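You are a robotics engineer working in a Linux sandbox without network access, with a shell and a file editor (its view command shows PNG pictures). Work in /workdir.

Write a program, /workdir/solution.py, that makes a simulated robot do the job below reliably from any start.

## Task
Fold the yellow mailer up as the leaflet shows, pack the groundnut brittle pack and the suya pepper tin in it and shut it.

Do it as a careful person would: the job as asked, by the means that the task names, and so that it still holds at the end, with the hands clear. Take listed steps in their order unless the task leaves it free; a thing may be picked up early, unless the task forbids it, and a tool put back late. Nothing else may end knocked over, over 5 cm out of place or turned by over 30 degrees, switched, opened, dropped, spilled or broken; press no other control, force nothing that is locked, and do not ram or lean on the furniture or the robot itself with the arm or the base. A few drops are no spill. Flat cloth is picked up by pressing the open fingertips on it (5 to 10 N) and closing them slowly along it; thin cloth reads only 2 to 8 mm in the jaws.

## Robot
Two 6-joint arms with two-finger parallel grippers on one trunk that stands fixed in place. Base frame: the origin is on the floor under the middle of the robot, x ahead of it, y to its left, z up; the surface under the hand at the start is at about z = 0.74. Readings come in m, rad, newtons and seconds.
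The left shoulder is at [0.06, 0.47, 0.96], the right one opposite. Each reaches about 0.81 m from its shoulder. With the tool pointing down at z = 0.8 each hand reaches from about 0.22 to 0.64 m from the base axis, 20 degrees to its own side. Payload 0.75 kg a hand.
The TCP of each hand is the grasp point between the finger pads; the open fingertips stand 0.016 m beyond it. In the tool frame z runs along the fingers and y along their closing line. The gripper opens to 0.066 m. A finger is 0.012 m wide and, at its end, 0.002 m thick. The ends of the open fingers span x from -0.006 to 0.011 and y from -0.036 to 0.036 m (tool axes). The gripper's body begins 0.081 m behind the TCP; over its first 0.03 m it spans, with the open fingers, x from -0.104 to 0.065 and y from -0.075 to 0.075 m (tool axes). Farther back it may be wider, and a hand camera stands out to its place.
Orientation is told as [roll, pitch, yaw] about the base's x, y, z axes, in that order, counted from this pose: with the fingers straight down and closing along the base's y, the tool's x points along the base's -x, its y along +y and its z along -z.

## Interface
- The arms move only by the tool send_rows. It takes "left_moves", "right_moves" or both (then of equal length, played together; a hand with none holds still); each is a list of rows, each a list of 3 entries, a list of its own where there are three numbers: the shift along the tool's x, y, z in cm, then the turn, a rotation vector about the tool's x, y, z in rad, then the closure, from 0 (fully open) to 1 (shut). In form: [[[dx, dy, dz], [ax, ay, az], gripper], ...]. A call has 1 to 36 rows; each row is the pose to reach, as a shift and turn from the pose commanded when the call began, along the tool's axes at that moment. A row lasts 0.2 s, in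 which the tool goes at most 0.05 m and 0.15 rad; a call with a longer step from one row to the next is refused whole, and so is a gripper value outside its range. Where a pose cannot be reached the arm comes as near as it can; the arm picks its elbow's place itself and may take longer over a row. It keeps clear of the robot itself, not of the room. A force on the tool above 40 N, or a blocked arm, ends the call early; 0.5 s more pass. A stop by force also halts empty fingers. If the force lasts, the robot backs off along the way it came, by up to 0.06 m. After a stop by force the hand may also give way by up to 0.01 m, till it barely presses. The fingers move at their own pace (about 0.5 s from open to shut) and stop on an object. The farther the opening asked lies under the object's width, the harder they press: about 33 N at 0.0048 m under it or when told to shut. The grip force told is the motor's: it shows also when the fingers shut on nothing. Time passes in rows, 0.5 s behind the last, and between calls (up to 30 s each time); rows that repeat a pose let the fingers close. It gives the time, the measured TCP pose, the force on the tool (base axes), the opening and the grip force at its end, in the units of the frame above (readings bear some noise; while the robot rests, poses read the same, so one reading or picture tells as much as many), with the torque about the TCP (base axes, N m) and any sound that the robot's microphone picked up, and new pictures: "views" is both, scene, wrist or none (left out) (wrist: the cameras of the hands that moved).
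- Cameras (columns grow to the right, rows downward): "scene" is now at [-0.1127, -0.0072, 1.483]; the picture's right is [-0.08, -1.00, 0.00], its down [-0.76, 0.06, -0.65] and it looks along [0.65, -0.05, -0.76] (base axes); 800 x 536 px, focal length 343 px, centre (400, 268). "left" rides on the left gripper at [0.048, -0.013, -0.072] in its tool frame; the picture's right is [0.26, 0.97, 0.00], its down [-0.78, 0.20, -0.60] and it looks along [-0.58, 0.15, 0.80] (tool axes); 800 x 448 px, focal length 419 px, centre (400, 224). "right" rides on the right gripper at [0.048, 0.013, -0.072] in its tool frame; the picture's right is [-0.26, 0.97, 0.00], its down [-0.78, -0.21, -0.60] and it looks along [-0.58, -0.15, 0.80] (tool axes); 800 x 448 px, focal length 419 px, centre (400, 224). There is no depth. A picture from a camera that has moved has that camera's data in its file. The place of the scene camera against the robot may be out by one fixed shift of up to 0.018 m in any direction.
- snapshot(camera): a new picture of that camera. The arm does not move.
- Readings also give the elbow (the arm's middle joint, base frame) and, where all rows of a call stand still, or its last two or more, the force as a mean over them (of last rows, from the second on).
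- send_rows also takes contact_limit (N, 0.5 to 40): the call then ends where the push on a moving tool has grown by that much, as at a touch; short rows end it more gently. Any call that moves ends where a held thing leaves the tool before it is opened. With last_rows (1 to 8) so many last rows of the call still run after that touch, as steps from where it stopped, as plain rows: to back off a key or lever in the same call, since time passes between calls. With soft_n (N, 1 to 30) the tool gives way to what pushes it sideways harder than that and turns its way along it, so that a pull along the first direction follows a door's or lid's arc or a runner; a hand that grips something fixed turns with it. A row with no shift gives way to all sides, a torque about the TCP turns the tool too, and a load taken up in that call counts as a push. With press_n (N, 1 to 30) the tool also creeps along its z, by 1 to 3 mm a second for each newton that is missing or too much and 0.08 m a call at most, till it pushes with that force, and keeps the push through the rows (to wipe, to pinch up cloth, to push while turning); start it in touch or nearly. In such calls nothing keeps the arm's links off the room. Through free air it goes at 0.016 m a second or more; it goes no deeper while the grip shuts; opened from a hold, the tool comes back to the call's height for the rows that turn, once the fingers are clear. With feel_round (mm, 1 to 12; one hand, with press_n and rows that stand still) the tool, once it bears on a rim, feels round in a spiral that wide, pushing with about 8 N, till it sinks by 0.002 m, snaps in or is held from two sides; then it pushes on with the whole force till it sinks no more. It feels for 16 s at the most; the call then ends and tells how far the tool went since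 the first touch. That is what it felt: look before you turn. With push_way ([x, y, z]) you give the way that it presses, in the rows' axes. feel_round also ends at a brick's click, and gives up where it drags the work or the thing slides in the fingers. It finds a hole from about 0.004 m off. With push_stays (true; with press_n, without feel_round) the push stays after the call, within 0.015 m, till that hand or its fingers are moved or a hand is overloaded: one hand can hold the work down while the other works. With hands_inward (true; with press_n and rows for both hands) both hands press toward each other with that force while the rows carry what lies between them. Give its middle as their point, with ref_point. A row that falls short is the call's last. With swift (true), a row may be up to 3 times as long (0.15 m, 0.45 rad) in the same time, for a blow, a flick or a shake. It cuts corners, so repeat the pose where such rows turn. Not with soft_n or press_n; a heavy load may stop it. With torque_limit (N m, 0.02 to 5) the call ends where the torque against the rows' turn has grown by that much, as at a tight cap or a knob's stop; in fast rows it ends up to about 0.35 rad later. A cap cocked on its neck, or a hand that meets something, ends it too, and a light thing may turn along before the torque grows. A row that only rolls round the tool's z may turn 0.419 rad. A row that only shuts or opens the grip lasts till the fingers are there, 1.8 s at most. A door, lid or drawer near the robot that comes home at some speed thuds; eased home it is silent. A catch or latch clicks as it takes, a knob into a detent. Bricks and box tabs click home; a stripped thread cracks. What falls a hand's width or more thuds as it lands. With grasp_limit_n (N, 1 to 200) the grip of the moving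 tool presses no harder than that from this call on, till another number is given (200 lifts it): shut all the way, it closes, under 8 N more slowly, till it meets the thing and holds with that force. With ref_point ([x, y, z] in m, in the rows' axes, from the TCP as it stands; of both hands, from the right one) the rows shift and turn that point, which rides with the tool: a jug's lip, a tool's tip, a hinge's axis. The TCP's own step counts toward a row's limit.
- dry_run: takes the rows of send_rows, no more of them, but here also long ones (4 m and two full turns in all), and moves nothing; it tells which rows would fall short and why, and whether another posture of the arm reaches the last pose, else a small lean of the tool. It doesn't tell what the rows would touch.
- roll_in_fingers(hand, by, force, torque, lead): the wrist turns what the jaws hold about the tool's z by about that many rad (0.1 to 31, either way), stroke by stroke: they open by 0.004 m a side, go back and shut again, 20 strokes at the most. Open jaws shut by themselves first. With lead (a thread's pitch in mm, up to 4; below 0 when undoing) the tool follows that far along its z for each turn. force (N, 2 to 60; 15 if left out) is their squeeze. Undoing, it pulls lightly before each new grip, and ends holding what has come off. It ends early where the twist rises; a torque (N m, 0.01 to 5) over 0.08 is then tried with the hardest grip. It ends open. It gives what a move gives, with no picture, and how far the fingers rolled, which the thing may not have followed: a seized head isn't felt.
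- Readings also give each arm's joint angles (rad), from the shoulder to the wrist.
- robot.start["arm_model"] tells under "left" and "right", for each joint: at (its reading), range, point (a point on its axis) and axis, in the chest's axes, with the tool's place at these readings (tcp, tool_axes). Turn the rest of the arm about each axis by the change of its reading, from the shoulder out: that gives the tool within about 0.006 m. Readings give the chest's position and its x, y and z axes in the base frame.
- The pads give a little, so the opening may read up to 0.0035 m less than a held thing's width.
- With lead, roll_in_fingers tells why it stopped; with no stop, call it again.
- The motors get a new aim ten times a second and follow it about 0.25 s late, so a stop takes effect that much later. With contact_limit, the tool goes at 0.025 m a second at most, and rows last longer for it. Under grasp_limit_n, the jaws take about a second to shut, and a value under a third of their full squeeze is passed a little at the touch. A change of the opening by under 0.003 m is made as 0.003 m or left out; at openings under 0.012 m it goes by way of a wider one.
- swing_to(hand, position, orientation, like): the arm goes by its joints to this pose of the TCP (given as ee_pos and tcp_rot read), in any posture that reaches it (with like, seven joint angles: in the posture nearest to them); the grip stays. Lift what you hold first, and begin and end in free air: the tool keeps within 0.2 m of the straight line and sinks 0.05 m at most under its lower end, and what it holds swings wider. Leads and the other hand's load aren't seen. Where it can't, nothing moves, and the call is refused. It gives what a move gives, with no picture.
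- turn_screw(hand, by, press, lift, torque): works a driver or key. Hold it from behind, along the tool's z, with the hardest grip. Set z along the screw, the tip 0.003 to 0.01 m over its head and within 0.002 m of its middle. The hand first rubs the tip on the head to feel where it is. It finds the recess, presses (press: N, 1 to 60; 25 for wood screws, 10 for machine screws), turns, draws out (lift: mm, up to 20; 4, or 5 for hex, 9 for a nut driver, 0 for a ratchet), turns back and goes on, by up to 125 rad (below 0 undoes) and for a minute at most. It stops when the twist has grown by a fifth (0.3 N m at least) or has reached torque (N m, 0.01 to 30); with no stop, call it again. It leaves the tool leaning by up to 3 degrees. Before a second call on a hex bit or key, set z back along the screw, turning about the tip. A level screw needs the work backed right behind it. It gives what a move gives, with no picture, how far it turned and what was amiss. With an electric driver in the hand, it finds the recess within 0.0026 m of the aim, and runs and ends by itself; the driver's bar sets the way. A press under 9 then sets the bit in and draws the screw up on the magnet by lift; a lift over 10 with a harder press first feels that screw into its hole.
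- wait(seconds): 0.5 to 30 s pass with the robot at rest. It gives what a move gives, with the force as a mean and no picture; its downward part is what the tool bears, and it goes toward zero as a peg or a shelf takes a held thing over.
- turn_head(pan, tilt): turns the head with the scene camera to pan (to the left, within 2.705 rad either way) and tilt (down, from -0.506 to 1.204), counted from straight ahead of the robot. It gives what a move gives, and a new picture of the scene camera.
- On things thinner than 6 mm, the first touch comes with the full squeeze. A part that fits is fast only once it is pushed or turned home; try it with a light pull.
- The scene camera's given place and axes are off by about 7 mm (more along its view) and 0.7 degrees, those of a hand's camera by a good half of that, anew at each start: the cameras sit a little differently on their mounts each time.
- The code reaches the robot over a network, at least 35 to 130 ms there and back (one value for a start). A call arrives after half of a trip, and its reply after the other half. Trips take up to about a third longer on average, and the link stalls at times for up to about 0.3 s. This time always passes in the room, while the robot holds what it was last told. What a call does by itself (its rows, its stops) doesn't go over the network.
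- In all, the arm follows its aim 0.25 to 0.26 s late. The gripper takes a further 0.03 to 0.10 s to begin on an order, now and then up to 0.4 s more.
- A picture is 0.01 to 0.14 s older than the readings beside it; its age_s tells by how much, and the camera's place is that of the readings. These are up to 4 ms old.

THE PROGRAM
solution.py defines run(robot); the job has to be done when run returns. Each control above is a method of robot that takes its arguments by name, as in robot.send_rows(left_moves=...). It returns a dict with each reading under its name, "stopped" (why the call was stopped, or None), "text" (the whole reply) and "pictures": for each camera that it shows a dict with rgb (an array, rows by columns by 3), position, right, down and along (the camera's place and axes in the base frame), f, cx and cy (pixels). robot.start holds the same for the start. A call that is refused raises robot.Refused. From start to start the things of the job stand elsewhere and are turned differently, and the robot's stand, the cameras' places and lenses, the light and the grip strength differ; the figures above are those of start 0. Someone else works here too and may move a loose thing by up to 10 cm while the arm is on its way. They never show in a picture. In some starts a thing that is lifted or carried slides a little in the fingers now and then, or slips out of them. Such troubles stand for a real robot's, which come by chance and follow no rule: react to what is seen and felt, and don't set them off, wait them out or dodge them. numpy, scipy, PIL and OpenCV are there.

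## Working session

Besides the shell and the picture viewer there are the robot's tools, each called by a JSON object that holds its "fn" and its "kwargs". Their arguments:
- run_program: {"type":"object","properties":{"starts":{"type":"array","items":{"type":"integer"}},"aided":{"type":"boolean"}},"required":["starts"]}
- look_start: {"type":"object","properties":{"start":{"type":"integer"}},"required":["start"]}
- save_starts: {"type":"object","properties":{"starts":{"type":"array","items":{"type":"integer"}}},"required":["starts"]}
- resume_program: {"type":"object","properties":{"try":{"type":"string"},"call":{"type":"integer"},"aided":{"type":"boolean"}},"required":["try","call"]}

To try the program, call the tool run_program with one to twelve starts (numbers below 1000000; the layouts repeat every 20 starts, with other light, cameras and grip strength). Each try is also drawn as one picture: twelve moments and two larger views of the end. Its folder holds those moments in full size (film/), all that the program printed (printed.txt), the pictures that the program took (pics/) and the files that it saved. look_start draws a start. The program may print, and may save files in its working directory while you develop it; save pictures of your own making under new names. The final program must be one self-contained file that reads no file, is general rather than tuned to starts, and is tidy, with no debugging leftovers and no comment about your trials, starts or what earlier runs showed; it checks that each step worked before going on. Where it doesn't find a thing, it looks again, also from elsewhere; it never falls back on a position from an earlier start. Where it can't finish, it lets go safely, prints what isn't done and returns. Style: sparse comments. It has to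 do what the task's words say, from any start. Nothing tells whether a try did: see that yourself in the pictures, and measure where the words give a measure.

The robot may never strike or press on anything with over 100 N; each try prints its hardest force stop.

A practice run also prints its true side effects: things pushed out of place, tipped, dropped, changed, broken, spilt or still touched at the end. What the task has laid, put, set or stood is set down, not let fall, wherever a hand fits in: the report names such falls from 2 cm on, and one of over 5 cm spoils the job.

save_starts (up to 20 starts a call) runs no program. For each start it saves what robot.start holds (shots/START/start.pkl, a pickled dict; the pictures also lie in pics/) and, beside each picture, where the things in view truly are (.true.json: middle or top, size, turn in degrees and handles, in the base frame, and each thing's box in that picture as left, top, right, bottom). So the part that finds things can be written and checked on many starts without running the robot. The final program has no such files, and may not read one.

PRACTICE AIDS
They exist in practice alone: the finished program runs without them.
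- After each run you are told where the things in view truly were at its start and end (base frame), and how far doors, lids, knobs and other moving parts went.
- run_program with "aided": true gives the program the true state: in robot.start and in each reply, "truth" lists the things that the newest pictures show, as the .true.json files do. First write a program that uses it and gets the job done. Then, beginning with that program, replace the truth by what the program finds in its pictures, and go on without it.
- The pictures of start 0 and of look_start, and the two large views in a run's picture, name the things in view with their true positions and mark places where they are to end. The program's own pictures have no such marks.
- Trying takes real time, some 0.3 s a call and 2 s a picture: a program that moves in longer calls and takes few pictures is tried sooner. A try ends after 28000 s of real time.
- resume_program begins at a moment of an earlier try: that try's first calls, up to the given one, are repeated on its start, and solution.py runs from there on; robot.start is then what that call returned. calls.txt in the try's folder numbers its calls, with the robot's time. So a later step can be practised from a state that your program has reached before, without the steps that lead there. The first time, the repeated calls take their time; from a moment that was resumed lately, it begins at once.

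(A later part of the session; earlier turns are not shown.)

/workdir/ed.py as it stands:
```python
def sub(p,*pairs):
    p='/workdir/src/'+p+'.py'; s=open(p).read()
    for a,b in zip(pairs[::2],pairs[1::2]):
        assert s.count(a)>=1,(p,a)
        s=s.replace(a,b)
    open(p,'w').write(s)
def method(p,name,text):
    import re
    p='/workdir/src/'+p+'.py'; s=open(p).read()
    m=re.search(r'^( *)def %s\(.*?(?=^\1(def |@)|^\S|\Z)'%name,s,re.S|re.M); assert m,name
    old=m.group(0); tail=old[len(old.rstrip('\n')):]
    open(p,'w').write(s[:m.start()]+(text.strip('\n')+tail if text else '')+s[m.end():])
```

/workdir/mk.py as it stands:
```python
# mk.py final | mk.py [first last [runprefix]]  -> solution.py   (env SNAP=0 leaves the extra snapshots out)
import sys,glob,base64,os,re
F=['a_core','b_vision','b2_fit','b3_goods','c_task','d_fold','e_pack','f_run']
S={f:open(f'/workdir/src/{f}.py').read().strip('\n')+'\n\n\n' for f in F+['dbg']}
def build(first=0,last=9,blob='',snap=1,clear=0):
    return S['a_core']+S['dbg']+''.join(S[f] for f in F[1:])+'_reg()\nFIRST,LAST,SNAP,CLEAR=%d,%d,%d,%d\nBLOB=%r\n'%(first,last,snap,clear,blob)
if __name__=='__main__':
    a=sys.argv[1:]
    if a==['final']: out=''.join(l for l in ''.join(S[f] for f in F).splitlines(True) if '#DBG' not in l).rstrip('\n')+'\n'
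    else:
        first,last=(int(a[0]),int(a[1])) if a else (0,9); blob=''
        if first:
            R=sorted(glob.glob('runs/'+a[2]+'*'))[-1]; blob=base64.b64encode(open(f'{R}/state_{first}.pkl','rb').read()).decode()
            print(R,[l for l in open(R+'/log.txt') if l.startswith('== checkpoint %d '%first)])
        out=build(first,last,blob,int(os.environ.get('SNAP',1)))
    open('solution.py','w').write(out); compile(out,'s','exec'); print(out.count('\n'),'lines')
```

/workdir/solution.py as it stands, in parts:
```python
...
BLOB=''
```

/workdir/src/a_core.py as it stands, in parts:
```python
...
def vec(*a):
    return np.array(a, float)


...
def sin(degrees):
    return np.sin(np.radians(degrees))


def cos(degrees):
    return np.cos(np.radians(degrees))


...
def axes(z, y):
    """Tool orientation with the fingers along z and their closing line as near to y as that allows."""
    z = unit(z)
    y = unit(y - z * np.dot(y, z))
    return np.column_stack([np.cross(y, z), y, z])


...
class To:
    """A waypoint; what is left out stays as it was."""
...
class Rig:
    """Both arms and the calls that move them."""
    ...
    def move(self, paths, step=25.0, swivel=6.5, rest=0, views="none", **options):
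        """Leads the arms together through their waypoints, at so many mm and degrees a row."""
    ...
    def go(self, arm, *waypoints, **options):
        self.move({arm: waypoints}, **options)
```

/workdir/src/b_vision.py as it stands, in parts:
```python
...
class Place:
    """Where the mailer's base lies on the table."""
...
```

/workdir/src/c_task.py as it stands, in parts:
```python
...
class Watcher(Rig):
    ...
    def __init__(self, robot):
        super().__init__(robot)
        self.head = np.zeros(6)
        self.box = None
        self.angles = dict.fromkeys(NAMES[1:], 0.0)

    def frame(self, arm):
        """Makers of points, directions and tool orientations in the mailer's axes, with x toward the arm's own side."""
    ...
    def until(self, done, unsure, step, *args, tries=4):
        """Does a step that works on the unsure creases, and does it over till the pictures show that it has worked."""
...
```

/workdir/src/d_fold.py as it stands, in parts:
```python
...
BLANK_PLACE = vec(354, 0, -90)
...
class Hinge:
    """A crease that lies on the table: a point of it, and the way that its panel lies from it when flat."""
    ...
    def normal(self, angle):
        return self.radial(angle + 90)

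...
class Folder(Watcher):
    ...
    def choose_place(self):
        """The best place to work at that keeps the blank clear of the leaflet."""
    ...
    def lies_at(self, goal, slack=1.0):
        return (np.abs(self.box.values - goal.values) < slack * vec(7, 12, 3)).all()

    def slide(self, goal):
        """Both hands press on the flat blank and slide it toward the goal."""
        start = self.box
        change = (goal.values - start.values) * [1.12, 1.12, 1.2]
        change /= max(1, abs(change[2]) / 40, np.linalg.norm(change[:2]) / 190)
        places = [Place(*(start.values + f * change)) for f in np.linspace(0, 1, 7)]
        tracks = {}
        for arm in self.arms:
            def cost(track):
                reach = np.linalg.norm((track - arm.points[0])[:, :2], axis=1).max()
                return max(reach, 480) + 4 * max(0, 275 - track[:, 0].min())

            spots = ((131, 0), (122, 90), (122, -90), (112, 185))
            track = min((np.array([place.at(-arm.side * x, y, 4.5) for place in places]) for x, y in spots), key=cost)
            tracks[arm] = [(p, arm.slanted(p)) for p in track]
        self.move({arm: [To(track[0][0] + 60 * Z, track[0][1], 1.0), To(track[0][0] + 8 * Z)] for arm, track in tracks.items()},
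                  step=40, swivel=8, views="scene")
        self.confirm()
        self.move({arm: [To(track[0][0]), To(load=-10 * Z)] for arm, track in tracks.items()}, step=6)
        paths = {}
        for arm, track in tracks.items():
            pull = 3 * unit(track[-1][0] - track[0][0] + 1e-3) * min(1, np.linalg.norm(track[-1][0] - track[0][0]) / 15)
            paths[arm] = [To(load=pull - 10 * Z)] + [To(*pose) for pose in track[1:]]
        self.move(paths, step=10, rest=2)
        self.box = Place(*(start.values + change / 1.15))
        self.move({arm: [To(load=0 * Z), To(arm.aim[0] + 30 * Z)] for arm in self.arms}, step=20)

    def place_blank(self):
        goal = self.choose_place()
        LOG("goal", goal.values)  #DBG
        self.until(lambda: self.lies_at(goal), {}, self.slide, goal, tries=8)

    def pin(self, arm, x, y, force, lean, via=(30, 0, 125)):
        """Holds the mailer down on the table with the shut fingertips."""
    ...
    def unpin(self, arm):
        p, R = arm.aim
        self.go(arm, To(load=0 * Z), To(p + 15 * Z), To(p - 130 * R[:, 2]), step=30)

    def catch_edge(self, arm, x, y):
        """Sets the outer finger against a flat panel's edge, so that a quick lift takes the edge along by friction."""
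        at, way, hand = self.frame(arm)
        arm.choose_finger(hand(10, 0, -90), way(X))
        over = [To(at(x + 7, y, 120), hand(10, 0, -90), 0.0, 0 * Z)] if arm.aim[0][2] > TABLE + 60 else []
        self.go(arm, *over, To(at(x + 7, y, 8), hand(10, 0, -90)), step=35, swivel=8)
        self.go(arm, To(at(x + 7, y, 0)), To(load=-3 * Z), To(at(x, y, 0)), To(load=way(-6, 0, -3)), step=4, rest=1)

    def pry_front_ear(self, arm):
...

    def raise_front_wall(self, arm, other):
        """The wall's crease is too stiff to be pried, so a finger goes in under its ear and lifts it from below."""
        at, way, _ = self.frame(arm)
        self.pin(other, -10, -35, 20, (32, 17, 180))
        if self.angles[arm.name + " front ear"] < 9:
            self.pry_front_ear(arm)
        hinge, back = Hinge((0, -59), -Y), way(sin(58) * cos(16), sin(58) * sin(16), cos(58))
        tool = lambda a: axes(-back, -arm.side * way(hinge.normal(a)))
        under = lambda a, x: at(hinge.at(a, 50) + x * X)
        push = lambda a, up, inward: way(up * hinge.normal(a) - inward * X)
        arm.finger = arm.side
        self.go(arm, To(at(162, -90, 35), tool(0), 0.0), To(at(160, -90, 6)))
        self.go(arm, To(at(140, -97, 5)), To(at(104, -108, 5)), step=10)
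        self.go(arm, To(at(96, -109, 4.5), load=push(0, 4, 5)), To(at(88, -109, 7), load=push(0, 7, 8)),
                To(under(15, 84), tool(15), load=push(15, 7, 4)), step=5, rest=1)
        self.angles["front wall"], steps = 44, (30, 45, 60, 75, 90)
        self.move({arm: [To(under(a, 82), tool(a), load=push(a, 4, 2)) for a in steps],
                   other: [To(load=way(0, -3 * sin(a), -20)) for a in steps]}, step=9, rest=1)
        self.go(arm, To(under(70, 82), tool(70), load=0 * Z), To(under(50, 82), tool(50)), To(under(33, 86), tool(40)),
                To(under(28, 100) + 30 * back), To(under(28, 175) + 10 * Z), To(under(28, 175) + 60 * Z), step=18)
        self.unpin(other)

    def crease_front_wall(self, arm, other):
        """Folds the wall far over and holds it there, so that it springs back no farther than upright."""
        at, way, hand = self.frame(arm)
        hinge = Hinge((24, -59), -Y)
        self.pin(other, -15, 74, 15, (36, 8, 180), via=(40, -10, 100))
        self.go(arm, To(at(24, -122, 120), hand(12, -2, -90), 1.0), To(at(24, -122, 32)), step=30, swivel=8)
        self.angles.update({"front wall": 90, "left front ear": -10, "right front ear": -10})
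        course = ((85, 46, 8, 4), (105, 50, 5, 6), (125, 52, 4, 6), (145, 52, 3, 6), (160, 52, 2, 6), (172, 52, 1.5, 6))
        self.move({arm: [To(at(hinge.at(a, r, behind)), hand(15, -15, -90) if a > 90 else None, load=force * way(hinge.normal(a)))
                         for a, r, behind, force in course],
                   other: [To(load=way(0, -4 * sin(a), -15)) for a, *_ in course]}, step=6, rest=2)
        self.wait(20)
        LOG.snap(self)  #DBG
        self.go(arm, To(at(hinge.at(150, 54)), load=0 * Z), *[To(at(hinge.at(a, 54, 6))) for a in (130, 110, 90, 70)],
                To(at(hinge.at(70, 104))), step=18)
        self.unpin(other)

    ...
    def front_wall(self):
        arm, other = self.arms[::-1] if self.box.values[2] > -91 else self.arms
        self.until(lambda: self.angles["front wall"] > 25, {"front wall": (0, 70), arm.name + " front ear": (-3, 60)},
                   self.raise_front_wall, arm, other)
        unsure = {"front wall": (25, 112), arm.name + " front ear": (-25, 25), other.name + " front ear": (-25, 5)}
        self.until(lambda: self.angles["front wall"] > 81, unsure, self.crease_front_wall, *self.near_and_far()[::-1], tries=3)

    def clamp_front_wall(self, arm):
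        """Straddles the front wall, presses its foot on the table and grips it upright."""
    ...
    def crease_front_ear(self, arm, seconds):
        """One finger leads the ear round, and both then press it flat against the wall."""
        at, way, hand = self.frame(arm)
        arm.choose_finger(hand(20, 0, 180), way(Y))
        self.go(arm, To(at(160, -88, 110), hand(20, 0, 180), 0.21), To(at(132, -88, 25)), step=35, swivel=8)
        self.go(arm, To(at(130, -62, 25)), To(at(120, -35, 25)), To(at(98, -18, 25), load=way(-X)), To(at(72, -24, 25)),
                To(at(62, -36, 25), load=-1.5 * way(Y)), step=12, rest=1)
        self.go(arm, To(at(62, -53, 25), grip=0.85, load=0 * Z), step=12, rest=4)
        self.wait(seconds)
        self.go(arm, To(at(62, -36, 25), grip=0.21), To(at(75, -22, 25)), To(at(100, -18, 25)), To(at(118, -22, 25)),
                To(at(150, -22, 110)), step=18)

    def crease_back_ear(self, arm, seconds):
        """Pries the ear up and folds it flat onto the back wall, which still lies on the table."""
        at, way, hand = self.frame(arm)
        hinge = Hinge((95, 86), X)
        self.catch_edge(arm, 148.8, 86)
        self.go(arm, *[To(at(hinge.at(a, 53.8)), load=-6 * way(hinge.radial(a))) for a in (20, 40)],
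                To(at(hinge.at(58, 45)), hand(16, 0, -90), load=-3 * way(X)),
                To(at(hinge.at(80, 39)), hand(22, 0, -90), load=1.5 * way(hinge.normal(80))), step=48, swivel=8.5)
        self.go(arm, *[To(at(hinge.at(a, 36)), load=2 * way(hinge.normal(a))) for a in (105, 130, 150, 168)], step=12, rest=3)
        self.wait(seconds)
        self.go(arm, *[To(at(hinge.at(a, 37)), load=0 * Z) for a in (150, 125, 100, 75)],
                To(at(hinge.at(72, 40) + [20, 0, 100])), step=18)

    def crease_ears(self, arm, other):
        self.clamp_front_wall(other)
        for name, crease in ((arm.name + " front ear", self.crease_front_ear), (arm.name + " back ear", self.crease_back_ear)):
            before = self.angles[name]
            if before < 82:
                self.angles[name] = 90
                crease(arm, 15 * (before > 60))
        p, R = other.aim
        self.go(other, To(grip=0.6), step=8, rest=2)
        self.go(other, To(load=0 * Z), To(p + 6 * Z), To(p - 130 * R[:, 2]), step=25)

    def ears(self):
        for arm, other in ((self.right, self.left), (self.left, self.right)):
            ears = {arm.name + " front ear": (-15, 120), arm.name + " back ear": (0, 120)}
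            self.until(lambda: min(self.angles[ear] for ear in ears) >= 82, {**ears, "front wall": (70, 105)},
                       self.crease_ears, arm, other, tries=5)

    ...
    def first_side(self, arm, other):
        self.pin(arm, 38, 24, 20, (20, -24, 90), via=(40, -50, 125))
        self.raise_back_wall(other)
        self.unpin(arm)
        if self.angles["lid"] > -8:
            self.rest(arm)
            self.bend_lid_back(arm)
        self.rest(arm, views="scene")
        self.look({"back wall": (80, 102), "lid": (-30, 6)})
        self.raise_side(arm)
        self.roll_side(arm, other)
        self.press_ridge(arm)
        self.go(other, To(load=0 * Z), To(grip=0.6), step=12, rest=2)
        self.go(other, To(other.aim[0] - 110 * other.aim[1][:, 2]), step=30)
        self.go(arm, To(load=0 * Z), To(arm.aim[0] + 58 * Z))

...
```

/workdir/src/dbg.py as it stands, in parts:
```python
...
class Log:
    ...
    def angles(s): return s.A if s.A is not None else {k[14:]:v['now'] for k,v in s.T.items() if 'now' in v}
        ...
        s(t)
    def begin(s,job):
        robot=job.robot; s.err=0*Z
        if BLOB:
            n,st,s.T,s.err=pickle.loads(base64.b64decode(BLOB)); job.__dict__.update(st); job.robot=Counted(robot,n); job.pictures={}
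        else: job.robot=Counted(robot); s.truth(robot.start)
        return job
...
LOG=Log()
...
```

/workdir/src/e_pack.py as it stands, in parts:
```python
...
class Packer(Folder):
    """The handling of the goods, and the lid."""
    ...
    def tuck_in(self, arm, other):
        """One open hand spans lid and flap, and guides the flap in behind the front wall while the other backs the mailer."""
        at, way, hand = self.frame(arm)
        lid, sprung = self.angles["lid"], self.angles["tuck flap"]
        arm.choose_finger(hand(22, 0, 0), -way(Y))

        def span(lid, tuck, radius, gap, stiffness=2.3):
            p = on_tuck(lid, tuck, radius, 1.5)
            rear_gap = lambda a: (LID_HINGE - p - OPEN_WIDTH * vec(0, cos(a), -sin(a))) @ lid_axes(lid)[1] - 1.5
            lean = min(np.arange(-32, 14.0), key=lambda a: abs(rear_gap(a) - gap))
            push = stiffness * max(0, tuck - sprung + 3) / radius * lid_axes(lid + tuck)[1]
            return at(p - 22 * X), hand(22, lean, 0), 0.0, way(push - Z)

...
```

```bash
cd /workdir; ./lg 052_start0 190 | sed -n '/checkpoint 3/,$p' | grep -v "rest:3" | head -75
```

```text
== checkpoint 3 call 47 t 106.8 clicks 0
48 pin:4 |L p(-19 -33 138) e(1 2 1) F(-3 -2 2) w0   
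  look2 r0 q0.96 (354 -1 -91) d(0.6 -0.8 0.0) 
49 pin:6 |L p(9 -34 16) e(-1 1 4) F(-7 -3 3) w0   
50 pin:7 |L p(10 -34 5) e(0 1 1) F(-7 -4 26) w0   # M(353 -4 741)y-91 t0 
51 catch_edge:5 |R p(156 -86 9) e(-0 0 1) F(-2 1 2) w66   
52 catch_edge:6 |R p(149 -86 0) e(0 -0 0) F(11 -2 5) w66   
53 pry_front_ear:5 |R p(133 -89 36) e(-5 -3 1) F(-0 -1 -5) w66   # M(354 -4 741)y-91 t0 rfe=8 
54 pry_front_ear:6 |R p(158 -84 36) e(-1 2 1) F(-6 4 -4) w66   
  look2 r0 q0.95 (355 -2 -91) d(0.1 -1.4 -0.1) rfe=7/8
55 catch_edge:5 |R p(155 -86 8) e(-1 0 0) F(4 -2 2) w66   
56 catch_edge:6 |R p(147 -86 -0) e(-1 -0 -0) F(10 -4 6) w66   
57 pry_front_ear:5 |R p(135 -88 33) e(-2 -2 -2) F(2 0 -6) w66   # rfe=43 
58 pry_front_ear:6 |R p(160 -87 36) e(1 -1 1) F(-7 4 -3) w66   # rfe=17 
  look2 r0 q0.95 (355 -2 -91) d(0.1 -1.4 -0.1) rfe=12/17
59 raise_front_wall:11 |R p(161 -89 5) e(1 1 -1) F(2 -3 4) w66   
60 raise_front_wall:12 |R p(106 -107 3) e(2 1 -2) F(4 -4 3) w66   # rfe=29 
61 raise_front_wall:13 |R p(90 -106 9) e(6 2 -4) F(17 -8 0) w66   # M(355 -3 741)y-92 t0 F=15 rfe=36 
62 raise_front_wall:16 |R p(82 -60 50) e(0 0 -2) F(6 -8 4) w66 |L p(8 -33 4) e(-1 3 -0) F(-7 -1 24) w0   # F=93 rfe=19 
63 raise_front_wall:18 |R p(176 -103 84) e(1 1 -0) F(-2 3 -5) w66   # F=45 
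64 unpin:2 |L p(-57 -1 113) e(-0 2 2) F(6 6 -4) w0   
  look1 r0 q0.97 (357 -1 -92) d(0.5 -0.5 0.0) F=45/45 rfe=19/19
66 pin:4 |R p(22 61 113) e(-3 -3 1) F(6 -6 1) w0   
  look2 r0 q0.96 (356 -1 -92) d(0.2 -0.8 0.1) 
67 pin:6 |R p(-17 73 12) e(-2 -1 -0) F(6 -6 3) w0   
68 pin:7 |R p(-17 75 5) e(-2 1 1) F(1 -2 18) w0   # M(356 -3 742)y-92 t0 
69 crease_front_wall:5 |L p(-22 -122 34) e(2 -0 2) F(2 1 3) w0   
70 crease_front_wall:8 |L p(-8 -48 3) e(16 -41 -8) F(-7 -17 9) w0 |R p(-10 91 6) e(5 17 1) F(-4 10 13) w0   # M(373 -10 742)y-92 t0 F=99 rfe=17 lbe=1 ro=-1 lw=1 
snap # M(375 -11 742)y-93 t0 rfe=14 ro=0 
73 crease_front_wall:13 |L p(-24 -95 96) e(0 1 -2) F(-1 -0 -5) w0   # M(374 -10 743)y-93 t2 F=55 B=2 lo=1 ro=1 
74 unpin:2 |R p(61 90 110) e(-0 1 1) F(-6 7 -4) w0   # M(371 -9 743)y-93 t1 F=54 B=1 lo=0 ro=0 rt=1 ri=1 
  look1 r0 q0.97 (372 -7 -93) d(0.2 -1.0 -0.0) F=66/54 rfe=5/14 lfe=-0/0
76 pin:4 |R p(25 64 111) e(-0 -0 -1) F(5 -7 2) w0   
  look2 r0 q0.96 (372 -7 -93) d(0.1 -0.9 -0.0) 
77 pin:6 |R p(-14 75 15) e(1 1 3) F(5 -7 3) w0   
78 pin:7 |R p(-15 77 5) e(-0 3 0) F(9 -8 21) w0   # M(372 -8 743)y-93 t1 
79 crease_front_wall:5 |L p(-25 -123 35) e(-1 -1 3) F(2 -0 3) w0   
80 crease_front_wall:8 |L p(-11 -16 27) e(13 -9 16) F(-15 -16 26) w0 |R p(-12 84 5) e(3 10 0) F(-0 2 17) w0   # M(381 -14 741)y-91 t0 F=147 B=0 lfe=-20 rfe=-20 
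snap # M(382 -14 741)y-91 t0 F=160 lfe=-70 rfe=-70 
83 crease_front_wall:13 |L p(-24 -97 99) e(-0 -1 0) F(-0 -0 -6) w0   # M(382 -14 742)y-91 t1 F=96 B=1 lfe=-40 rfe=-40 
84 unpin:2 |R p(60 91 111) e(-1 2 2) F(-6 7 -3) w0   # M(381 -14 742)y-91 t1 
  look1 r0 q0.90 (384 -12 -90) d(-0.1 0.7 0.4) F=97/96 rfe=-26/-40 lfe=-26/-40
== checkpoint 4 call 85 t 251.1 clicks 0
86 clamp_front_wall:5 |L p(-61 -55 133) e(-2 0 2) F(-7 -4 0) w38   
  look2 r35 q0.79 (382 -13 -90) d(0.9 -0.7 0.6) 
87 clamp_front_wall:7 |L p(-42 -55 59) e(-2 -1 0) F(-6 -4 2) w38   
88 clamp_front_wall:8 |L p(-35 -59 10) e(-0 0 0) F(-5 -4 3) w10   # F=95 
89 clamp_front_wall:9 |L p(-35 -60 4) e(-0 -1 -0) F(-7 -4 21) w2   # M(381 -14 742)y-90 t0 F=89 
90 crease_front_ear:4 |R p(133 -89 25) e(1 -1 0) F(4 -3 3) w54   # rfe=-42 
91 crease_front_ear:5 |R p(61 -39 26) e(-1 -3 1) F(2 -1 1) w51   # rfe=-31 
92 crease_front_ear:7 |R p(62 -52 26) e(0 1 1) F(5 -4 2) w10   
93 crease_front_ear:9 |R p(150 -22 112) e(0 -0 2) F(-4 4 -1) w53   
94 catch_edge:5 |R p(158 86 8) e(2 -0 0) F(-0 1 2) w66   
95 catch_edge:6 |R p(155 86 -1) e(6 0 -1) F(13 -8 11) w66   
96 crease_back_ear:5 |R p(103 85 42) e(-0 -1 2) F(-5 10 -4) w66   # M(382 -14 742)y-90 t0 F=88 B=0 rbe=77 
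97 crease_back_ear:8 |R p(59 84 10) e(-1 -2 -1) F(7 -6 4) w66   # M(382 -14 741)y-90 t0 rbe=168 
98 crease_back_ear:10 |R p(128 86 141) e(-0 0 1) F(1 -0 -5) w66   # M(382 -14 742)y-90 t0 rbe=89 
99 crease_ears:8 |L p(-34 -61 4) e(1 -1 -0) F(-1 -1 -1) w27   # M(384 -15 742)y-90 t0 
100 crease_ears:9 |L p(-79 -66 128) e(0 -2 2) F(6 5 -2) w27   # M(386 -16 742)y-90 t0 
  look1 r0 q0.93 (388 -14 -90) d(-0.1 -0.5 -0.4) rfe=-15/-31 rbe=88/89 F=87/88
102 clamp_front_wall:5 |L p(-59 -62 131) e(-1 1 -0) F(-6 -4 1) w38   
  look2 r0 q0.83 (387 -15 -90) d(0.9 -0.9 -0.2) 
103 clamp_front_wall:7 |L p(-42 -63 61) e(-2 -1 2) F(-6 -4 3) w38   
104 clamp_front_wall:8 |L p(-35 -59 10) e(-0 1 0) F(-7 -4 2) w9   
105 clamp_front_wall:9 |L p(-34 -60 4) e(1 -0 -0) F(-6 -4 23) w2   # M(386 -17 742)y-90 t0 F=89 
106 crease_front_ear:4 |R p(139 -90 48) e(7 -2 23) F(3 -3 5) w53 STOP stopped in row 20 (right hand): the force on the tool passed its limit at 48 N (the readings are from after the stop); t
STOPPED stopped in row 20 (right hand): the force on the tool passed its limit at 48 N (the readings are from after the stop); the commanded pose is now the measured one
107 withdraw:8 |R p(138 -90 49) e(-1 1 0) F(2 -3 4) w53   
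108 withdraw:8 |R p(154 -87 149) e(-2 3 -1) F(-1 0 -5) w54   
109 withdraw:9 |R p(316 -62 181) e(1 -4 -9) F(-0 1 -4) w54   
110 withdraw:8 |L p(-34 -60 5) e(1 -0 0) F(-1 -1 1) w27   # M(389 -17 742)y-90 t0 
111 withdraw:8 |L p(-52 -61 148) e(-0 -0 -2) F(1 -0 -5) w27   
112 withdraw:9 |L p(-344 -57 184) e(1 -0 -6) F(4 6 -2) w27   
  look1 r0 q0.90 (391 -14 -90) d(-0.8 -0.2 -0.5) rfe=-16/-33 rbe=88/89 F=87/88
114 clamp_front_wall:5 |L p(-59 -65 131) e(-0 -2 1) F(-6 -3 1) w36   
```

```bash
cd /workdir; for s in 4 6 12; do echo == $s; ./lg 052_start$s 170 | sed -n '/checkpoint 3/,/checkpoint 4/p' | grep -v "rest:3\|pin:\|catch_edge:5\|pry_front_ear:6\|:11 \|crease_front_wall:5" ; done
```

```text
== 4
== checkpoint 3 call 42 t 95.9 clicks 0
  look2 r0 q0.91 (357 4 -89) d(-0.6 0.4 0.3) 
47 catch_edge:6 |R p(153 -85 -0) e(5 1 -0) F(15 -3 13) w66   
48 pry_front_ear:5 |R p(139 -85 33) e(2 1 -2) F(6 -2 -2) w66   # rfe=37 
  look2 r0 q0.91 (357 3 -89) d(-0.4 -0.0 0.3) rfe=13/13
51 raise_front_wall:12 |R p(105 -107 4) e(1 1 -1) F(4 -3 3) w66   # rfe=29 
52 raise_front_wall:13 |R p(90 -105 11) e(6 2 -2) F(15 -8 -2) w66   # F=18 rfe=31 
53 raise_front_wall:16 |R p(81 -60 50) e(-1 1 -1) F(4 -8 2) w66 |L p(9 -35 5) e(0 1 1) F(-6 1 28) w0   # F=91 rfe=16 
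54 raise_front_wall:18 |R p(175 -105 82) e(0 -2 -2) F(-2 2 -6) w66   # F=45 
  look1 r0 q0.97 (358 3 -89) d(-0.2 0.4 0.2) F=44/45 rfe=16/16
  look2 r0 q0.96 (357 3 -89) d(-0.1 0.3 0.2) 
61 crease_front_wall:8 |R p(9 -46 4) e(-15 -39 -6) F(10 -18 10) w0 |L p(9 90 6) e(-6 17 1) F(-2 2 16) w0   # M(365 5 741)y-87 t0 F=98 rfe=14 lbe=1 rt=1 lw=1 
snap # M(366 6 741)y-87 t0 
64 crease_front_wall:13 |R p(24 -97 98) e(-0 -1 -0) F(1 0 -4) w0   # M(367 6 742)y-87 t0 F=55 lo=1 ro=1 
  look1 r0 q0.95 (372 7 -87) d(-0.6 -1.8 0.3) F=68/55 rfe=5/14 lfe=-2/0
  look2 r0 q0.94 (372 7 -87) d(-0.6 -1.8 0.3) 
71 crease_front_wall:8 |R p(10 -21 23) e(-14 -14 13) F(13 -14 25) w0 |L p(14 81 5) e(-0 7 1) F(-2 1 17) w0   # M(372 9 741)y-88 t0 F=145 lfe=-15 rfe=-15 
snap # F=158 lfe=-63 rfe=-63 
74 crease_front_wall:13 |R p(24 -96 99) e(0 -0 0) F(-1 1 -4) w0   # M(372 9 742)y-88 t0 F=94 lfe=-34 rfe=-34 
  look1 r0 q0.97 (383 11 -88) d(-0.4 0.5 0.3) F=91/94 rfe=-33/-34 lfe=-32/-34
== checkpoint 4 call 76 t 233.5 clicks 0
== 6
== checkpoint 3 call 47 t 100.8 clicks 0
  look2 r0 q0.95 (351 -39 -97) d(1.1 -1.2 0.2) 
52 catch_edge:6 |L p(-148 -87 0) e(0 -0 0) F(-10 -3 8) w66   
53 pry_front_ear:5 |L p(-137 -86 35) e(0 -0 0) F(-6 -1 -1) w66   # lfe=38 
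  look2 r0 q0.94 (352 -38 -97) d(1.2 -0.3 0.1) lfe=13/14
56 raise_front_wall:12 |L p(-105 -107 4) e(-1 1 -1) F(-3 -4 4) w66   # lfe=29 
57 raise_front_wall:13 |L p(-90 -104 12) e(-6 3 -1) F(-13 -8 -2) w66   # F=18 lfe=34 
58 raise_front_wall:16 |L p(-80 -61 51) e(2 -0 -0) F(-5 -9 2) w66 |R p(-13 -36 5) e(-4 -0 0) F(1 2 22) w0   # M(353 -37 741)y-97 t0 F=93 lfe=16 
59 raise_front_wall:18 |L p(-176 -104 83) e(-1 0 -1) F(3 4 -6) w66   # M(353 -36 741)y-97 t0 F=46 
  look1 r0 q0.96 (352 -38 -97) d(1.3 -0.3 0.1) F=45/46 lfe=18/16
  look2 r0 q0.95 (351 -38 -97) d(1.2 -0.7 0.1) 
66 crease_front_wall:8 |L p(-7 -45 1) e(17 -37 -9) F(-8 -16 7) w0 |R p(-10 92 5) e(5 18 1) F(-2 7 16) w0   # M(373 -40 742)y-99 t0 F=98 lfe=15 rbe=1 lt=1 rw=1 
snap # M(374 -41 742)y-99 t0 
69 crease_front_wall:13 |L p(-25 -95 99) e(-1 1 0) F(1 1 -4) w0   # M(374 -40 742)y-99 t0 F=55 lo=1 ro=1 
  look1 r0 q0.96 (369 -42 -100) d(0.7 -2.5 -0.5) F=65/55 lfe=5/15 rfe=-0/0
  look2 r0 q0.95 (369 -41 -100) d(0.7 -2.9 -0.5) 
76 crease_front_wall:8 |L p(-8 -22 24) e(16 -14 14) F(-12 -16 24) w0 |R p(-16 80 5) e(-1 6 0) F(-2 2 15) w0   # M(382 -43 741)y-98 t0 F=145 lfe=-16 rfe=-16 
snap # F=157 lfe=-60 rfe=-60 
79 crease_front_wall:13 |L p(-24 -96 97) e(-0 -0 -2) F(1 2 -4) w0   # M(382 -43 742)y-98 t0 F=94 lfe=-33 rfe=-33 
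  look1 r0 q0.97 (381 -46 -99) d(1.4 0.8 -0.5) F=90/94 lfe=-30/-33 rfe=-30/-33
== checkpoint 4 call 81 t 240.2 clicks 0
== 12
== checkpoint 3 call 51 t 106.0 clicks 0
  look2 r0 q0.93 (348 2 -87) d(0.3 1.6 -0.3) 
56 catch_edge:6 |R p(150 -87 -1) e(1 -1 -1) F(9 -2 7) w66   
57 pry_front_ear:5 |R p(139 -87 33) e(2 -1 -2) F(6 -2 -1) w66   # rfe=38 
  look2 r0 q0.93 (347 2 -87) d(0.0 -0.7 -0.3) rfe=14/14
60 raise_front_wall:12 |R p(106 -106 4) e(2 2 -1) F(4 -3 3) w66   # rfe=29 
61 raise_front_wall:13 |R p(89 -106 12) e(5 2 -1) F(13 -8 -1) w66   # F=20 rfe=31 
62 raise_front_wall:16 |R p(81 -59 51) e(-1 1 -0) F(3 -8 3) w66 |L p(9 -34 5) e(-0 0 0) F(-8 -0 27) w0   # F=91 rfe=16 
63 raise_front_wall:18 |R p(176 -105 84) e(1 -1 0) F(-3 3 -5) w66   # F=44 
  look1 r0 q0.97 (348 1 -87) d(-0.6 0.4 -0.1) F=43/44 rfe=17/16
  look2 r0 q0.96 (349 1 -87) d(-0.4 1.3 -0.2) 
70 crease_front_wall:8 |R p(13 -41 41) e(-11 -33 31) F(-3 1 -3) w0 |L p(18 75 6) e(3 1 1) F(3 2 -1) w0 STOP stopped in row 24 (left hand): the force on the tool passed it
STOPPED stopped in row 24 (left hand): the force on the tool passed its limit at 40 N (the readings are from after the stop); the commanded pose is now the measured one
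71 withdraw:8 |R p(13 -41 41) e(1 -0 -0) F(-4 2 -3) w26   # M(392 3 742)y-83 t0 F=71 
72 withdraw:8 |R p(26 -53 155) e(0 0 5) F(-1 -0 -5) w26   # M(393 2 742)y-83 t0 F=64 
73 withdraw:9 |R p(329 -35 183) e(-1 -0 -7) F(-2 6 -2) w26   
74 withdraw:8 |L p(19 72 7) e(2 -3 1) F(1 -1 2) w26   # M(400 0 741)y-83 t0 
75 withdraw:8 |L p(-13 82 147) e(-2 2 -3) F(0 -0 -4) w26   # M(400 1 741)y-83 t0 
76 withdraw:9 |L p(-328 -3 184) e(1 -0 -6) F(4 5 0) w26   
  look1 r35 q0.94 (404 1 -83) d(0.3 0.2 -0.2) F=65/64 rfe=10/10 lfe=2/-0
  look2 r0 q0.90 (404 2 -83) d(0.2 1.0 -0.4) 
82 crease_front_wall:8 |R p(19 -41 43) e(-5 -33 32) F(-5 2 -2) w0 |L p(16 76 5) e(1 2 1) F(-1 -1 2) w0 STOP stopped in row 21 (left hand): the force on the tool passed it
STOPPED stopped in row 21 (left hand): the force on the tool passed its limit at 40 N (the readings are from after the stop); the commanded pose is now the measured one
83 withdraw:8 |R p(19 -43 41) e(0 -2 -1) F(-6 3 -1) w26   # M(416 -3 742)y-79 t0 F=101 rfe=9 
84 withdraw:8 |R p(33 -55 153) e(2 -2 3) F(-1 1 -5) w26   # F=65 
85 withdraw:9 |R p(320 -112 184) e(-1 0 -6) F(-3 6 -2) w26   
86 withdraw:8 |L p(18 73 8) e(3 -3 2) F(0 -1 1) w26   # M(418 -4 742)y-79 t0 
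87 withdraw:8 |L p(-14 81 147) e(-1 -0 -3) F(0 0 -5) w26   # M(418 -3 742)y-79 t0 
88 withdraw:9 |L p(-333 -36 184) e(1 0 -6) F(3 5 -1) w26   
  look1 r0 q0.96 (421 -3 -79) d(0.8 -0.4 -0.2) F=65/65 rfe=10/9 lfe=2/-0
  look2 r0 q0.95 (421 -3 -79) d(0.8 -0.1 -0.3) 
94 crease_front_wall:8 |R p(18 -6 28) e(-6 2 18) F(14 -18 28) w0 |L p(13 81 4) e(-2 7 -0) F(-1 1 17) w0   # M(430 3 741)y-81 t0 F=148 lfe=-24 rfe=-24 
snap # F=161 lfe=-72 rfe=-72 
97 crease_front_wall:13 |R p(25 -96 99) e(1 -0 0) F(-6 5 -4) w0   # M(430 3 742)y-81 t0 F=96 lfe=-41 rfe=-41 
  look1 r0 q0.91 (434 3 -81) d(0.3 0.5 -0.4) F=94/96 rfe=-26/-41 lfe=-26/-41
== checkpoint 4 call 99 t 254.5 clicks 0
```

```bash
cd /workdir; python3 - <<'E'
from ed import *
method('d_fold','raise_front_wall','''
    def raise_front_wall(self, arm, other):
        """The wall's crease is too stiff to be pried, so a finger goes in under its ear and lifts it from below."""
        self.straighten()
        at, way, _ = self.frame(arm)
        hinge, back = Hinge((0, -59), -Y), vec(sin(58) * cos(16), sin(58) * sin(16), cos(58))
        tool = lambda a: axes(-way(back), -arm.side * way(hinge.normal(a)))
        under = lambda a, x: at(hinge.at(a, 50) + x * X)
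        push = lambda a, up, inward: way(up * hinge.normal(a) - inward * X)
        self.pin(other, -10, -35, 20, (32, 17, 180))
        if self.angles["front wall"] < 25:
            if self.angles[arm.name + " front ear"] < 9:
                self.pry_front_ear(arm)
            arm.finger = arm.side
            self.go(arm, To(at(162, -90, 35), tool(0), 0.0), To(at(160, -90, 6)))
            self.go(arm, To(at(140, -97, 5)), To(at(104, -108, 5)), step=10)
            self.go(arm, To(at(96, -109, 4.5), load=push(0, 4, 5)), To(at(88, -109, 7), load=push(0, 7, 8)),
                    To(under(15, 84), tool(15), load=push(15, 7, 4)), step=5, rest=1)
            self.angles["front wall"], steps = 45, (30, 45, 60, 75, 90)
            self.move({arm: [To(under(a, 82), tool(a), load=push(a, 4, 2)) for a in steps],
                       other: [To(load=way(0, -3 * sin(a), -20)) for a in steps]}, step=9, rest=1)
            self.go(arm, To(under(70, 82), tool(70), load=0 * Z), To(under(50, 82), tool(50)), To(under(33, 86), tool(40)),
                    To(under(28, 100) + 30 * way(back)), To(under(28, 175) + 10 * Z), step=18)
        arm.finger, wall = arm.side, self.angles["front wall"]
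        on_ear = lambda x, behind: at(hinge.at(wall, 42, behind) + x * X)
        self.go(arm, To(on_ear(172, -45), tool(wall), 0.0), To(on_ear(134, -28)), swivel=8)
        self.go(arm, To(on_ear(132, 10), load=push(wall, -1, 0)), step=10, rest=2)
        self.go(arm, To(on_ear(136, -25), load=0 * Z), To(on_ear(170, -60)))
        self.angles[arm.name + " front ear"] = 0
        self.unpin(other)
''')
sub('d_fold','''        at, way, hand = self.frame(arm)
        hinge = Hinge((24, -59), -Y)
''','''        self.straighten()
        at, way, hand = self.frame(arm)
        hinge = Hinge((24, -59), -Y)
''',
'(125, 52, 4, 6), (145, 52, 3, 6), (160, 52, 2, 6), (172, 52, 1.5, 6))','(125, 52, 4, 6), (140, 52, 3, 6), (152, 52, 2, 7))',
'''To(at(hinge.at(150, 54)), load=0 * Z), *[To(at(hinge.at(a, 54, 6))) for a in (130, 110, 90, 70)]''','''*[To(at(hinge.at(a, 54, 6)), load=0 * Z) for a in (135, 110, 90, 70)]''',
'''        self.until(lambda: self.angles["front wall"] > 25, {"front wall": (0, 70), arm.name + " front ear": (-3, 60)},
                   self.raise_front_wall, arm, other)
        unsure = {"front wall": (25, 112), arm.name + " front ear": (-25, 25), other.name + " front ear": (-25, 5)}
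''','''        ear = arm.name + " front ear"
        self.until(lambda: self.angles["front wall"] > 25 and self.angles[ear] < 5, {"front wall": (0, 70), ear: (-15, 60)},
                   self.raise_front_wall, arm, other, tries=5)
        unsure = {"front wall": (25, 112), ear: (-45, 10), other.name + " front ear": (-45, 5)}
''',
'''        self.go(arm, To(at(160, -88, 110), hand(20, 0, 180), 0.21), To(at(132, -88, 25)), step=35, swivel=8)
        self.go(arm, To(at(130, -62, 25)),''','''        start = min(-38, self.angles[arm.name + " front ear"] - 28)
        x, y = 95 + 47 * cos(start), -59 + 47 * sin(start)
        self.go(arm, To(at(x + 28, y, 110), hand(20, 0, 180), 0.21), To(at(x, y, 25)), step=35, swivel=8)
        self.angles[arm.name + " front ear"] = 90
        self.go(arm, To(at(132, -86, 25)), To(at(130, -62, 25)),''',
'''        self.catch_edge(arm, 148.8, 86)
''','''        self.catch_edge(arm, 148.8, 86)
        self.angles[arm.name + " back ear"] = 90
''',
'''        self.clamp_front_wall(other)
''','''        self.straighten()
        self.clamp_front_wall(other)
''',
'''            before = self.angles[name]
            if before < 82:
                self.angles[name] = 90
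                crease(arm, 15 * (before > 60))
''','''            if self.angles[name] < 82:
                crease(arm, 15 * (self.angles[name] > 60))
''',
'arm.name + " front ear": (-15, 120)','arm.name + " front ear": (-45, 120)',
'''        self.pin(arm, 38, 24, 20,''','''        self.straighten()
        self.pin(arm, 38, 24, 20,''',
'''            spots = ((131, 0), (122, 90), (122, -90), (112, 185))
''','''            spots = ((131, 0), (122, 90), (122, -90), (112, 185)) if self.angles["front wall"] < 10 else ((185, 0), (185, 30))
''',
'''    def place_blank(self):
        goal = self.choose_place()
        LOG("goal", goal.values)  #DBG
        self.until(lambda: self.lies_at(goal), {}, self.slide, goal, tries=8)
''','''    def straighten(self, slack=1.8):
        """Brings the mailer to its place of work, as long as both side flaps lie flat."""
        if max(self.angles[arm.name + " outer wall"] for arm in self.arms) < 10:
            self.until(lambda: self.lies_at(self.goal, slack), {}, self.slide, self.goal, tries=8)

    def place_blank(self):
        self.goal = self.choose_place()
        LOG("goal", self.goal.values)  #DBG
        self.straighten(1.0)
''')
sub('c_task','''        self.box = None
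''','''        self.box = self.goal = None
''')
sub('dbg','''job.pictures={}
''','''job.pictures={}; job.goal=job.goal or job.box
''')
E
grep -n "def \|angles" mock.py | head -40
```

```text
6:    def __getattr__(s,k):
7:        def f(**kw):
10:def take(self,reply):
18:def note(rig,arms):
25:def reach(arm,q,p,R,grip=1.):
30:def look(self,unsure=None):
31:    if unsure and len(unsure)==1 and 'front ear' in list(unsure)[0]: self.angles[list(unsure)[0]]=16
35:def sd(s,good,spot,heading,h): _sd(s,good,spot,heading,h); good.place=Place(*spot[:2],heading*good.arm.side)
37:def job_for(n):
46:def fold_all(j):
50:    def pack(): j.place_tray(); j.carrying=True; j.pack(); j.carrying=False
```

```bash
cd /workdir; python3 mk.py 3 9 052_start0; python3 mock.py 0 354 0 -90 2>&1 | tail -8
```

```text
runs/052_start0 ['== checkpoint 3 call 47 t 106.8 clicks 0\n']
1708 lines
       ~~~~^^
  File "solution.py", line 1128, in <lambda>
    self.until(lambda: self.lies_at(self.goal, slack), {}, self.slide, self.goal, tries=8)
                       ~~~~~~~~~~~~^^^^^^^^^^^^^^^^^^
  File "solution.py", line 1096, in lies_at
    return (np.abs(self.box.values - goal.values) < slack * vec(7, 12, 3)).all()
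                                     ^^^^^^^^^^^
AttributeError: 'NoneType' object has no attribute 'values'
```

{"fn": "resume_program", "kwargs": {"try": "052_start0", "call": 47, "aided": true}}

```text
start 0: the program crashed; ended at 107 s after 0 calls; force stops 0; side effects: none; picture: runs/053_start0/film.png
truly, at the start (base frame, m): yellow mailer middle [0.38, -0.142, 0.741], turned -28.0 degrees; groundnut brittle pack middle [0.423, -0.402, 0.749], turned 6.0 degrees; yellow mailer inside top [0.382, -0.139, 0.743], turned -28.0 degrees; suya pepper tin middle [0.564, 0.239, 0.749], turned -50.0 degrees; yellow mailer front wall middle [0.338, -0.223, 0.741], turned to 0.0 degrees (shut 90.0, open 0.0); yellow mailer right front ear middle [0.445, -0.279, 0.741], turned to -0.0 degrees (shut 90.0, open 0.0); yellow mailer left front ear middle [0.231, -0.165, 0.741], turned to -0.0 degrees (shut 90.0, open 0.0); yellow mailer left back ear middle [0.316, -0.006, 0.741], turned to 0.0 degrees (shut 90.0, open 0.0); yellow mailer right outer wall middle [0.496, -0.204, 0.741], turned to -0.0 degrees (shut 90.0, open 0.0); yellow mailer left lid wing middle [0.368, 0.07, 0.741], turned to 0.0 degrees (shut 90.0, open 0.0); yellow mailer left outer wall middle [0.265, -0.081, 0.741], turned to -0.0 degrees (shut 90.0, open 0.0); yellow mailer left wall top middle [0.233, -0.064, 0.741], turned to 0.0 degrees (shut 90.0, open 0.0); yellow mailer left inner wall middle [0.202, -0.048, 0.741], turned to 0.0 degrees (shut 90.0, open 0.0); yellow mailer right wall top middle [0.528, -0.221, 0.741], turned to 0.0 degrees (shut 90.0, open 0.0); yellow mailer back wall middle [0.423, -0.061, 0.741], turned to -0.0 degrees (shut 90.0, open 0.0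); yellow mailer right inner wall middle [0.559, -0.237, 0.741], turned to 0.0 degrees (shut 90.0, open 0.0)
truly, at the end (base frame, m): yellow mailer middle [0.353, -0.003, 0.742], turned -91.0 degrees; groundnut brittle pack middle [0.393, -0.46, 0.749], turned 6.0 degrees; yellow mailer inside top [0.357, -0.003, 0.743], turned -91.0 degrees; suya pepper tin middle [0.402, 0.45, 0.749], turned 0.0 degrees; yellow mailer right inner wall middle [0.35, -0.205, 0.742], turned to 0.0 degrees (shut 90.0, open 0.0); yellow mailer left inner wall middle [0.356, 0.199, 0.742], turned to 0.0 degrees (shut 90.0, open 0.0); yellow mailer right wall top middle [0.351, -0.17, 0.742], turned to 0.1 degrees (shut 90.0, open 0.0); yellow mailer left wall top middle [0.356, 0.164, 0.742], turned to 0.1 degrees (shut 90.0, open 0.0); yellow mailer right outer wall middle [0.351, -0.134, 0.742], turned to 0.0 degrees (shut 90.0, open 0.0); yellow mailer left outer wall middle [0.355, 0.128, 0.742], turned to -0.0 degrees (shut 90.0, open 0.0); yellow mailer right front ear middle [0.261, -0.123, 0.742], turned to 0.0 degrees (shut 90.0, open 0.0); yellow mailer left front ear middle [0.265, 0.12, 0.742], turned to 0.0 degrees (shut 90.0, open 0.0); yellow mailer right back ear middle [0.441, -0.126, 0.742], turned to 0.0 degrees (shut 90.0, open 0.0); yellow mailer left back ear middle [0.445, 0.117, 0.742], turned to 0.0 degrees (shut 90.0, open 0.0); yellow mailer right lid wing middle [0.533, -0.117, 0.742], turned to 0.0 degrees (shut 90.0, open 0.0); yellow mailer left lid wing middle [0.537, 0.105, 0.742], turned to 0.0 degrees (shut 90.0, open 0.0)
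truly, parts that move: yellow mailer front wall turns from 90 (shut) to 0 (open) degrees: 0 at the start, 0 to 0 on the way, 0 at the end; yellow mailer right front ear turns from 90 (shut) to 0 (open) degrees: -0 at the start, -0 to -0 on the way, 0 at the end; yellow mailer left front ear turns from 90 (shut) to 0 (open) degrees: -0 at the start, -0 to -0 on the way, 0 at the end; yellow mailer left back ear turns from 90 (shut) to 0 (open) degrees: 0 at the start, 0 to 0 on the way, 0 at the end; yellow mailer right outer wall turns from 90 (shut) to 0 (open) degrees: -0 at the start, -0 to -0 on the way, 0 at the end; yellow mailer left lid wing turns from 90 (shut) to 0 (open) degrees: 0 at the start, 0 to 0 on the way, 0 at the end; yellow mailer left outer wall turns from 90 (shut) to 0 (open) degrees: -0 at the start, -0 to -0 on the way, -0 at the end; yellow mailer left wall top turns from 90 (shut) to 0 (open) degrees: 0 at the start, 0 to 0.1 on the way, 0.1 at the end
Traceback (most recent call last):
  File "solution.py", line 1681, in run
    job = Packer(robot)
  File "solution.py", line 1459, in __init__
    super().__init__(robot)
    ~~~~~~~~~~~~~~~~^^^^^^^
  File "solution.py", line 920, in __init__
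    super().__init__(robot)
    ~~~~~~~~~~~~~~~~^^^^^^^
  File "solution.py", line 220, in __init__
    self.left, self.right = self.arms = Arm("left", robot.start), Arm("right", robot.start)
                                        ~~~^^^^^^^^^^^^^^^^^^^^^
  File "solution.py", line 100, in __init__
    cam = start["pictures"][name]
          ~~~~~~~~~~~~~~~~~^^^^^^
KeyError: 'left'
```

```bash
cd /workdir; python3 - <<'E'
from ed import *
sub('f_run','''    job = Packer(robot)
''','''    robot = LOG.prepare(robot)  #DBG
    job = Packer(robot)
''')
sub('dbg','''    def begin(s,job):''','''    def prepare(s,robot):
        if BLOB: Rig.__init__=lambda job,robot: job.__dict__.update(robot=robot,reply=robot.start)
        return robot
    def begin(s,job):''','job.goal=job.goal or job.box','job.goal=job.goal or Place(*BLANK_PLACE)')
E
sed -n 28,70p mock.py
```

```text
    if q[2]<0.55: LOG.warn.add('FAR %s %.2f'%(arm.name,q[2]))
LOG.reach=reach
def look(self,unsure=None):
    if unsure and len(unsure)==1 and 'front ear' in list(unsure)[0]: self.angles[list(unsure)[0]]=16
    return 0
Watcher.look=look; Watcher.hand_view=lambda s,a:None; Good.fit=lambda s,v,p,t=0:(p,1); Packer.locate=lambda s,g:g.place
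_sd=Packer.set_down
def sd(s,good,spot,heading,h): _sd(s,good,spot,heading,h); good.place=Place(*spot[:2],heading*good.arm.side)
Packer.set_down=sd
def job_for(n):
    b=Bot(); b.start=pickle.load(open(f'shots/{n}/start.pkl','rb')); j=Packer(b); j.carrying=False
    T={t['name']:t for t in json.load(open(f'shots/{n}/pics/000_scene.true.json'))['things']}
    P=lambda t:Place(t['centre'][0]*1000,t['centre'][1]*1000,t['yaw'])
    j.box=P(T['yellow mailer'])
    for gd,a in zip(j.goods,j.arms):
        gd.arm=a; gd.place=P(T[gd.name[4:]]) if gd.name[4:] in T else None
    for a in j.arms: j.swing(a,*a.rest_pose)
    LOG.warn=set(); OUT.clear(); return j
def fold_all(j):
    T=[]
    j.carrying=False
    for gd in j.goods: gd.place=Place(400,455*gd.arm.side,40*gd.arm.side)
    def pack(): j.place_tray(); j.carrying=True; j.pack(); j.carrying=False
    for st in (j.front_wall,j.ears,j.back_and_side,j.other_side,pack,j.lid_flaps,j.shut):
        r=j.robot.rows; st(); T.append(round((j.robot.rows-r)/5))
    return T
if __name__=='__main__':
    j=job_for(int(sys.argv[1])); j.box=Place(*map(float,sys.argv[2:5])); print(fold_all(j),j.robot.n); print('\n'.join(OUT))
```

```bash
cd /workdir; sed -i 's/^    T=\[\]$/    T=[]; j.goal=j.box/' mock.py; python3 mock.py 0 354 0 -90 2>&1 | tail -8; python3 mk.py 3 9 052_start0
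```

```text
crease_front_ear:6 DECK left 14
crease_front_ear:8 DECK left 14
pin:6 SING right 0.28
pin:7 SING right 0.27
raise_back_wall:16 DECK left 13
unpin:2 SING right 0.27
roll_side:14 SING right 0.28
roll_side:14 SING left 0.29
runs/052_start0 ['== checkpoint 3 call 47 t 106.8 clicks 0\n']
1712 lines
```

{"fn": "resume_program", "kwargs": {"try": "052_start0", "call": 47, "aided": true}}

```text
start 0: the program ran to its end; ended at 253 s after 60 calls; force stops 0; side effects: none; picture: runs/054_start0/film.png
truly, at the start (base frame, m): yellow mailer middle [0.38, -0.142, 0.741], turned -28.0 degrees; groundnut brittle pack middle [0.423, -0.402, 0.749], turned 6.0 degrees; yellow mailer inside top [0.382, -0.139, 0.743], turned -28.0 degrees; suya pepper tin middle [0.564, 0.239, 0.749], turned -50.0 degrees; yellow mailer front wall middle [0.338, -0.223, 0.741], turned to 0.0 degrees (shut 90.0, open 0.0); yellow mailer right front ear middle [0.445, -0.279, 0.741], turned to -0.0 degrees (shut 90.0, open 0.0); yellow mailer left front ear middle [0.231, -0.165, 0.741], turned to -0.0 degrees (shut 90.0, open 0.0); yellow mailer left back ear middle [0.316, -0.006, 0.741], turned to 0.0 degrees (shut 90.0, open 0.0); yellow mailer right outer wall middle [0.496, -0.204, 0.741], turned to -0.0 degrees (shut 90.0, open 0.0); yellow mailer left lid wing middle [0.368, 0.07, 0.741], turned to 0.0 degrees (shut 90.0, open 0.0); yellow mailer left outer wall middle [0.265, -0.081, 0.741], turned to -0.0 degrees (shut 90.0, open 0.0); yellow mailer left wall top middle [0.233, -0.064, 0.741], turned to 0.0 degrees (shut 90.0, open 0.0); yellow mailer left inner wall middle [0.202, -0.048, 0.741], turned to 0.0 degrees (shut 90.0, open 0.0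); yellow mailer right wall top middle [0.528, -0.221, 0.741], turned to 0.0 degrees (shut 90.0, open 0.0); yellow mailer back wall middle [0.423, -0.061, 0.741], turned to -0.0 degrees (shut 90.0, open 0.0); yellow mailer right inner wall middle [0.559, -0.237, 0.741], turned to 0.0 degrees (shut 90.0, open 0.0)
truly, at the end (base frame, m): yellow mailer middle [0.358, -0.009, 0.742], turned -91.0 degrees; groundnut brittle pack middle [0.393, -0.46, 0.749], turned 6.0 degrees; yellow mailer inside top [0.362, -0.009, 0.743], turned -91.0 degrees; suya pepper tin middle [0.402, 0.45, 0.749], turned 0.0 degrees; yellow mailer right inner wall middle [0.353, -0.211, 0.742], turned to -0.0 degrees (shut 90.0, open 0.0); yellow mailer left inner wall middle [0.363, 0.193, 0.742], turned to -0.0 degrees (shut 90.0, open 0.0); yellow mailer right wall top middle [0.353, -0.176, 0.742], turned to 0.1 degrees (shut 90.0, open 0.0); yellow mailer left wall top middle [0.362, 0.158, 0.742], turned to 0.1 degrees (shut 90.0, open 0.0); yellow mailer right outer wall middle [0.354, -0.14, 0.742], turned to 0.0 degrees (shut 90.0, open 0.0); yellow mailer right front ear middle [0.27, -0.128, 0.759], turned to 5.6 degrees (shut 90.0, open 0.0); yellow mailer left front ear middle [0.274, 0.114, 0.757], turned to 0.0 degrees (shut 90.0, open 0.0); yellow mailer left outer wall middle [0.361, 0.122, 0.742], turned to 0.0 degrees (shut 90.0, open 0.0); yellow mailer right back ear middle [0.445, -0.132, 0.742], turned to 0.0 degrees (shut 90.0, open 0.0); yellow mailer left back ear middle [0.451, 0.11, 0.742], turned to 0.0 degrees (shut 90.0, open 0.0); yellow mailer right lid wing middle [0.537, -0.125, 0.742], turned to 0.0 degrees (shut 90.0, open 0.0); yellow mailer left lid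 wing middle [0.542, 0.098, 0.742], turned to 0.0 degrees (shut 90.0, open 0.0)
truly, parts that move: yellow mailer front wall turns from 90 (shut) to 0 (open) degrees: 0 at the start, 0 to 92.9 on the way, 29.4 at the end; yellow mailer right front ear turns from 90 (shut) to 0 (open) degrees: -0 at the start, -2.6 to 40.7 on the way, 5.6 at the end; yellow mailer left front ear turns from 90 (shut) to 0 (open) degrees: -0 at the start, -0 to -0 on the way, 0 at the end; yellow mailer left back ear turns from 90 (shut) to 0 (open) degrees: 0 at the start, 0 to 0 on the way, 0 at the end; yellow mailer right outer wall turns from 90 (shut) to 0 (open) degrees: -0 at the start, -0 to -0 on the way, 0 at the end; yellow mailer left lid wing turns from 90 (shut) to 0 (open) degrees: 0 at the start, 0 to 0 on the way, 0 at the end; yellow mailer left outer wall turns from 90 (shut) to 0 (open) degrees: -0 at the start, -0 to -0 on the way, 0 at the end; yellow mailer left wall top turns from 90 (shut) to 0 (open) degrees: 0 at the start, 0 to 0.1 on the way, 0.1 at the end
Could not raise the front wall: it did not work in 5 tries. Not done: raise the front wall; fold the ears in; raise the back wall and roll one side in; roll the other side in; pack the goods; fold the lid's wings and flap; shut the lid.
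```

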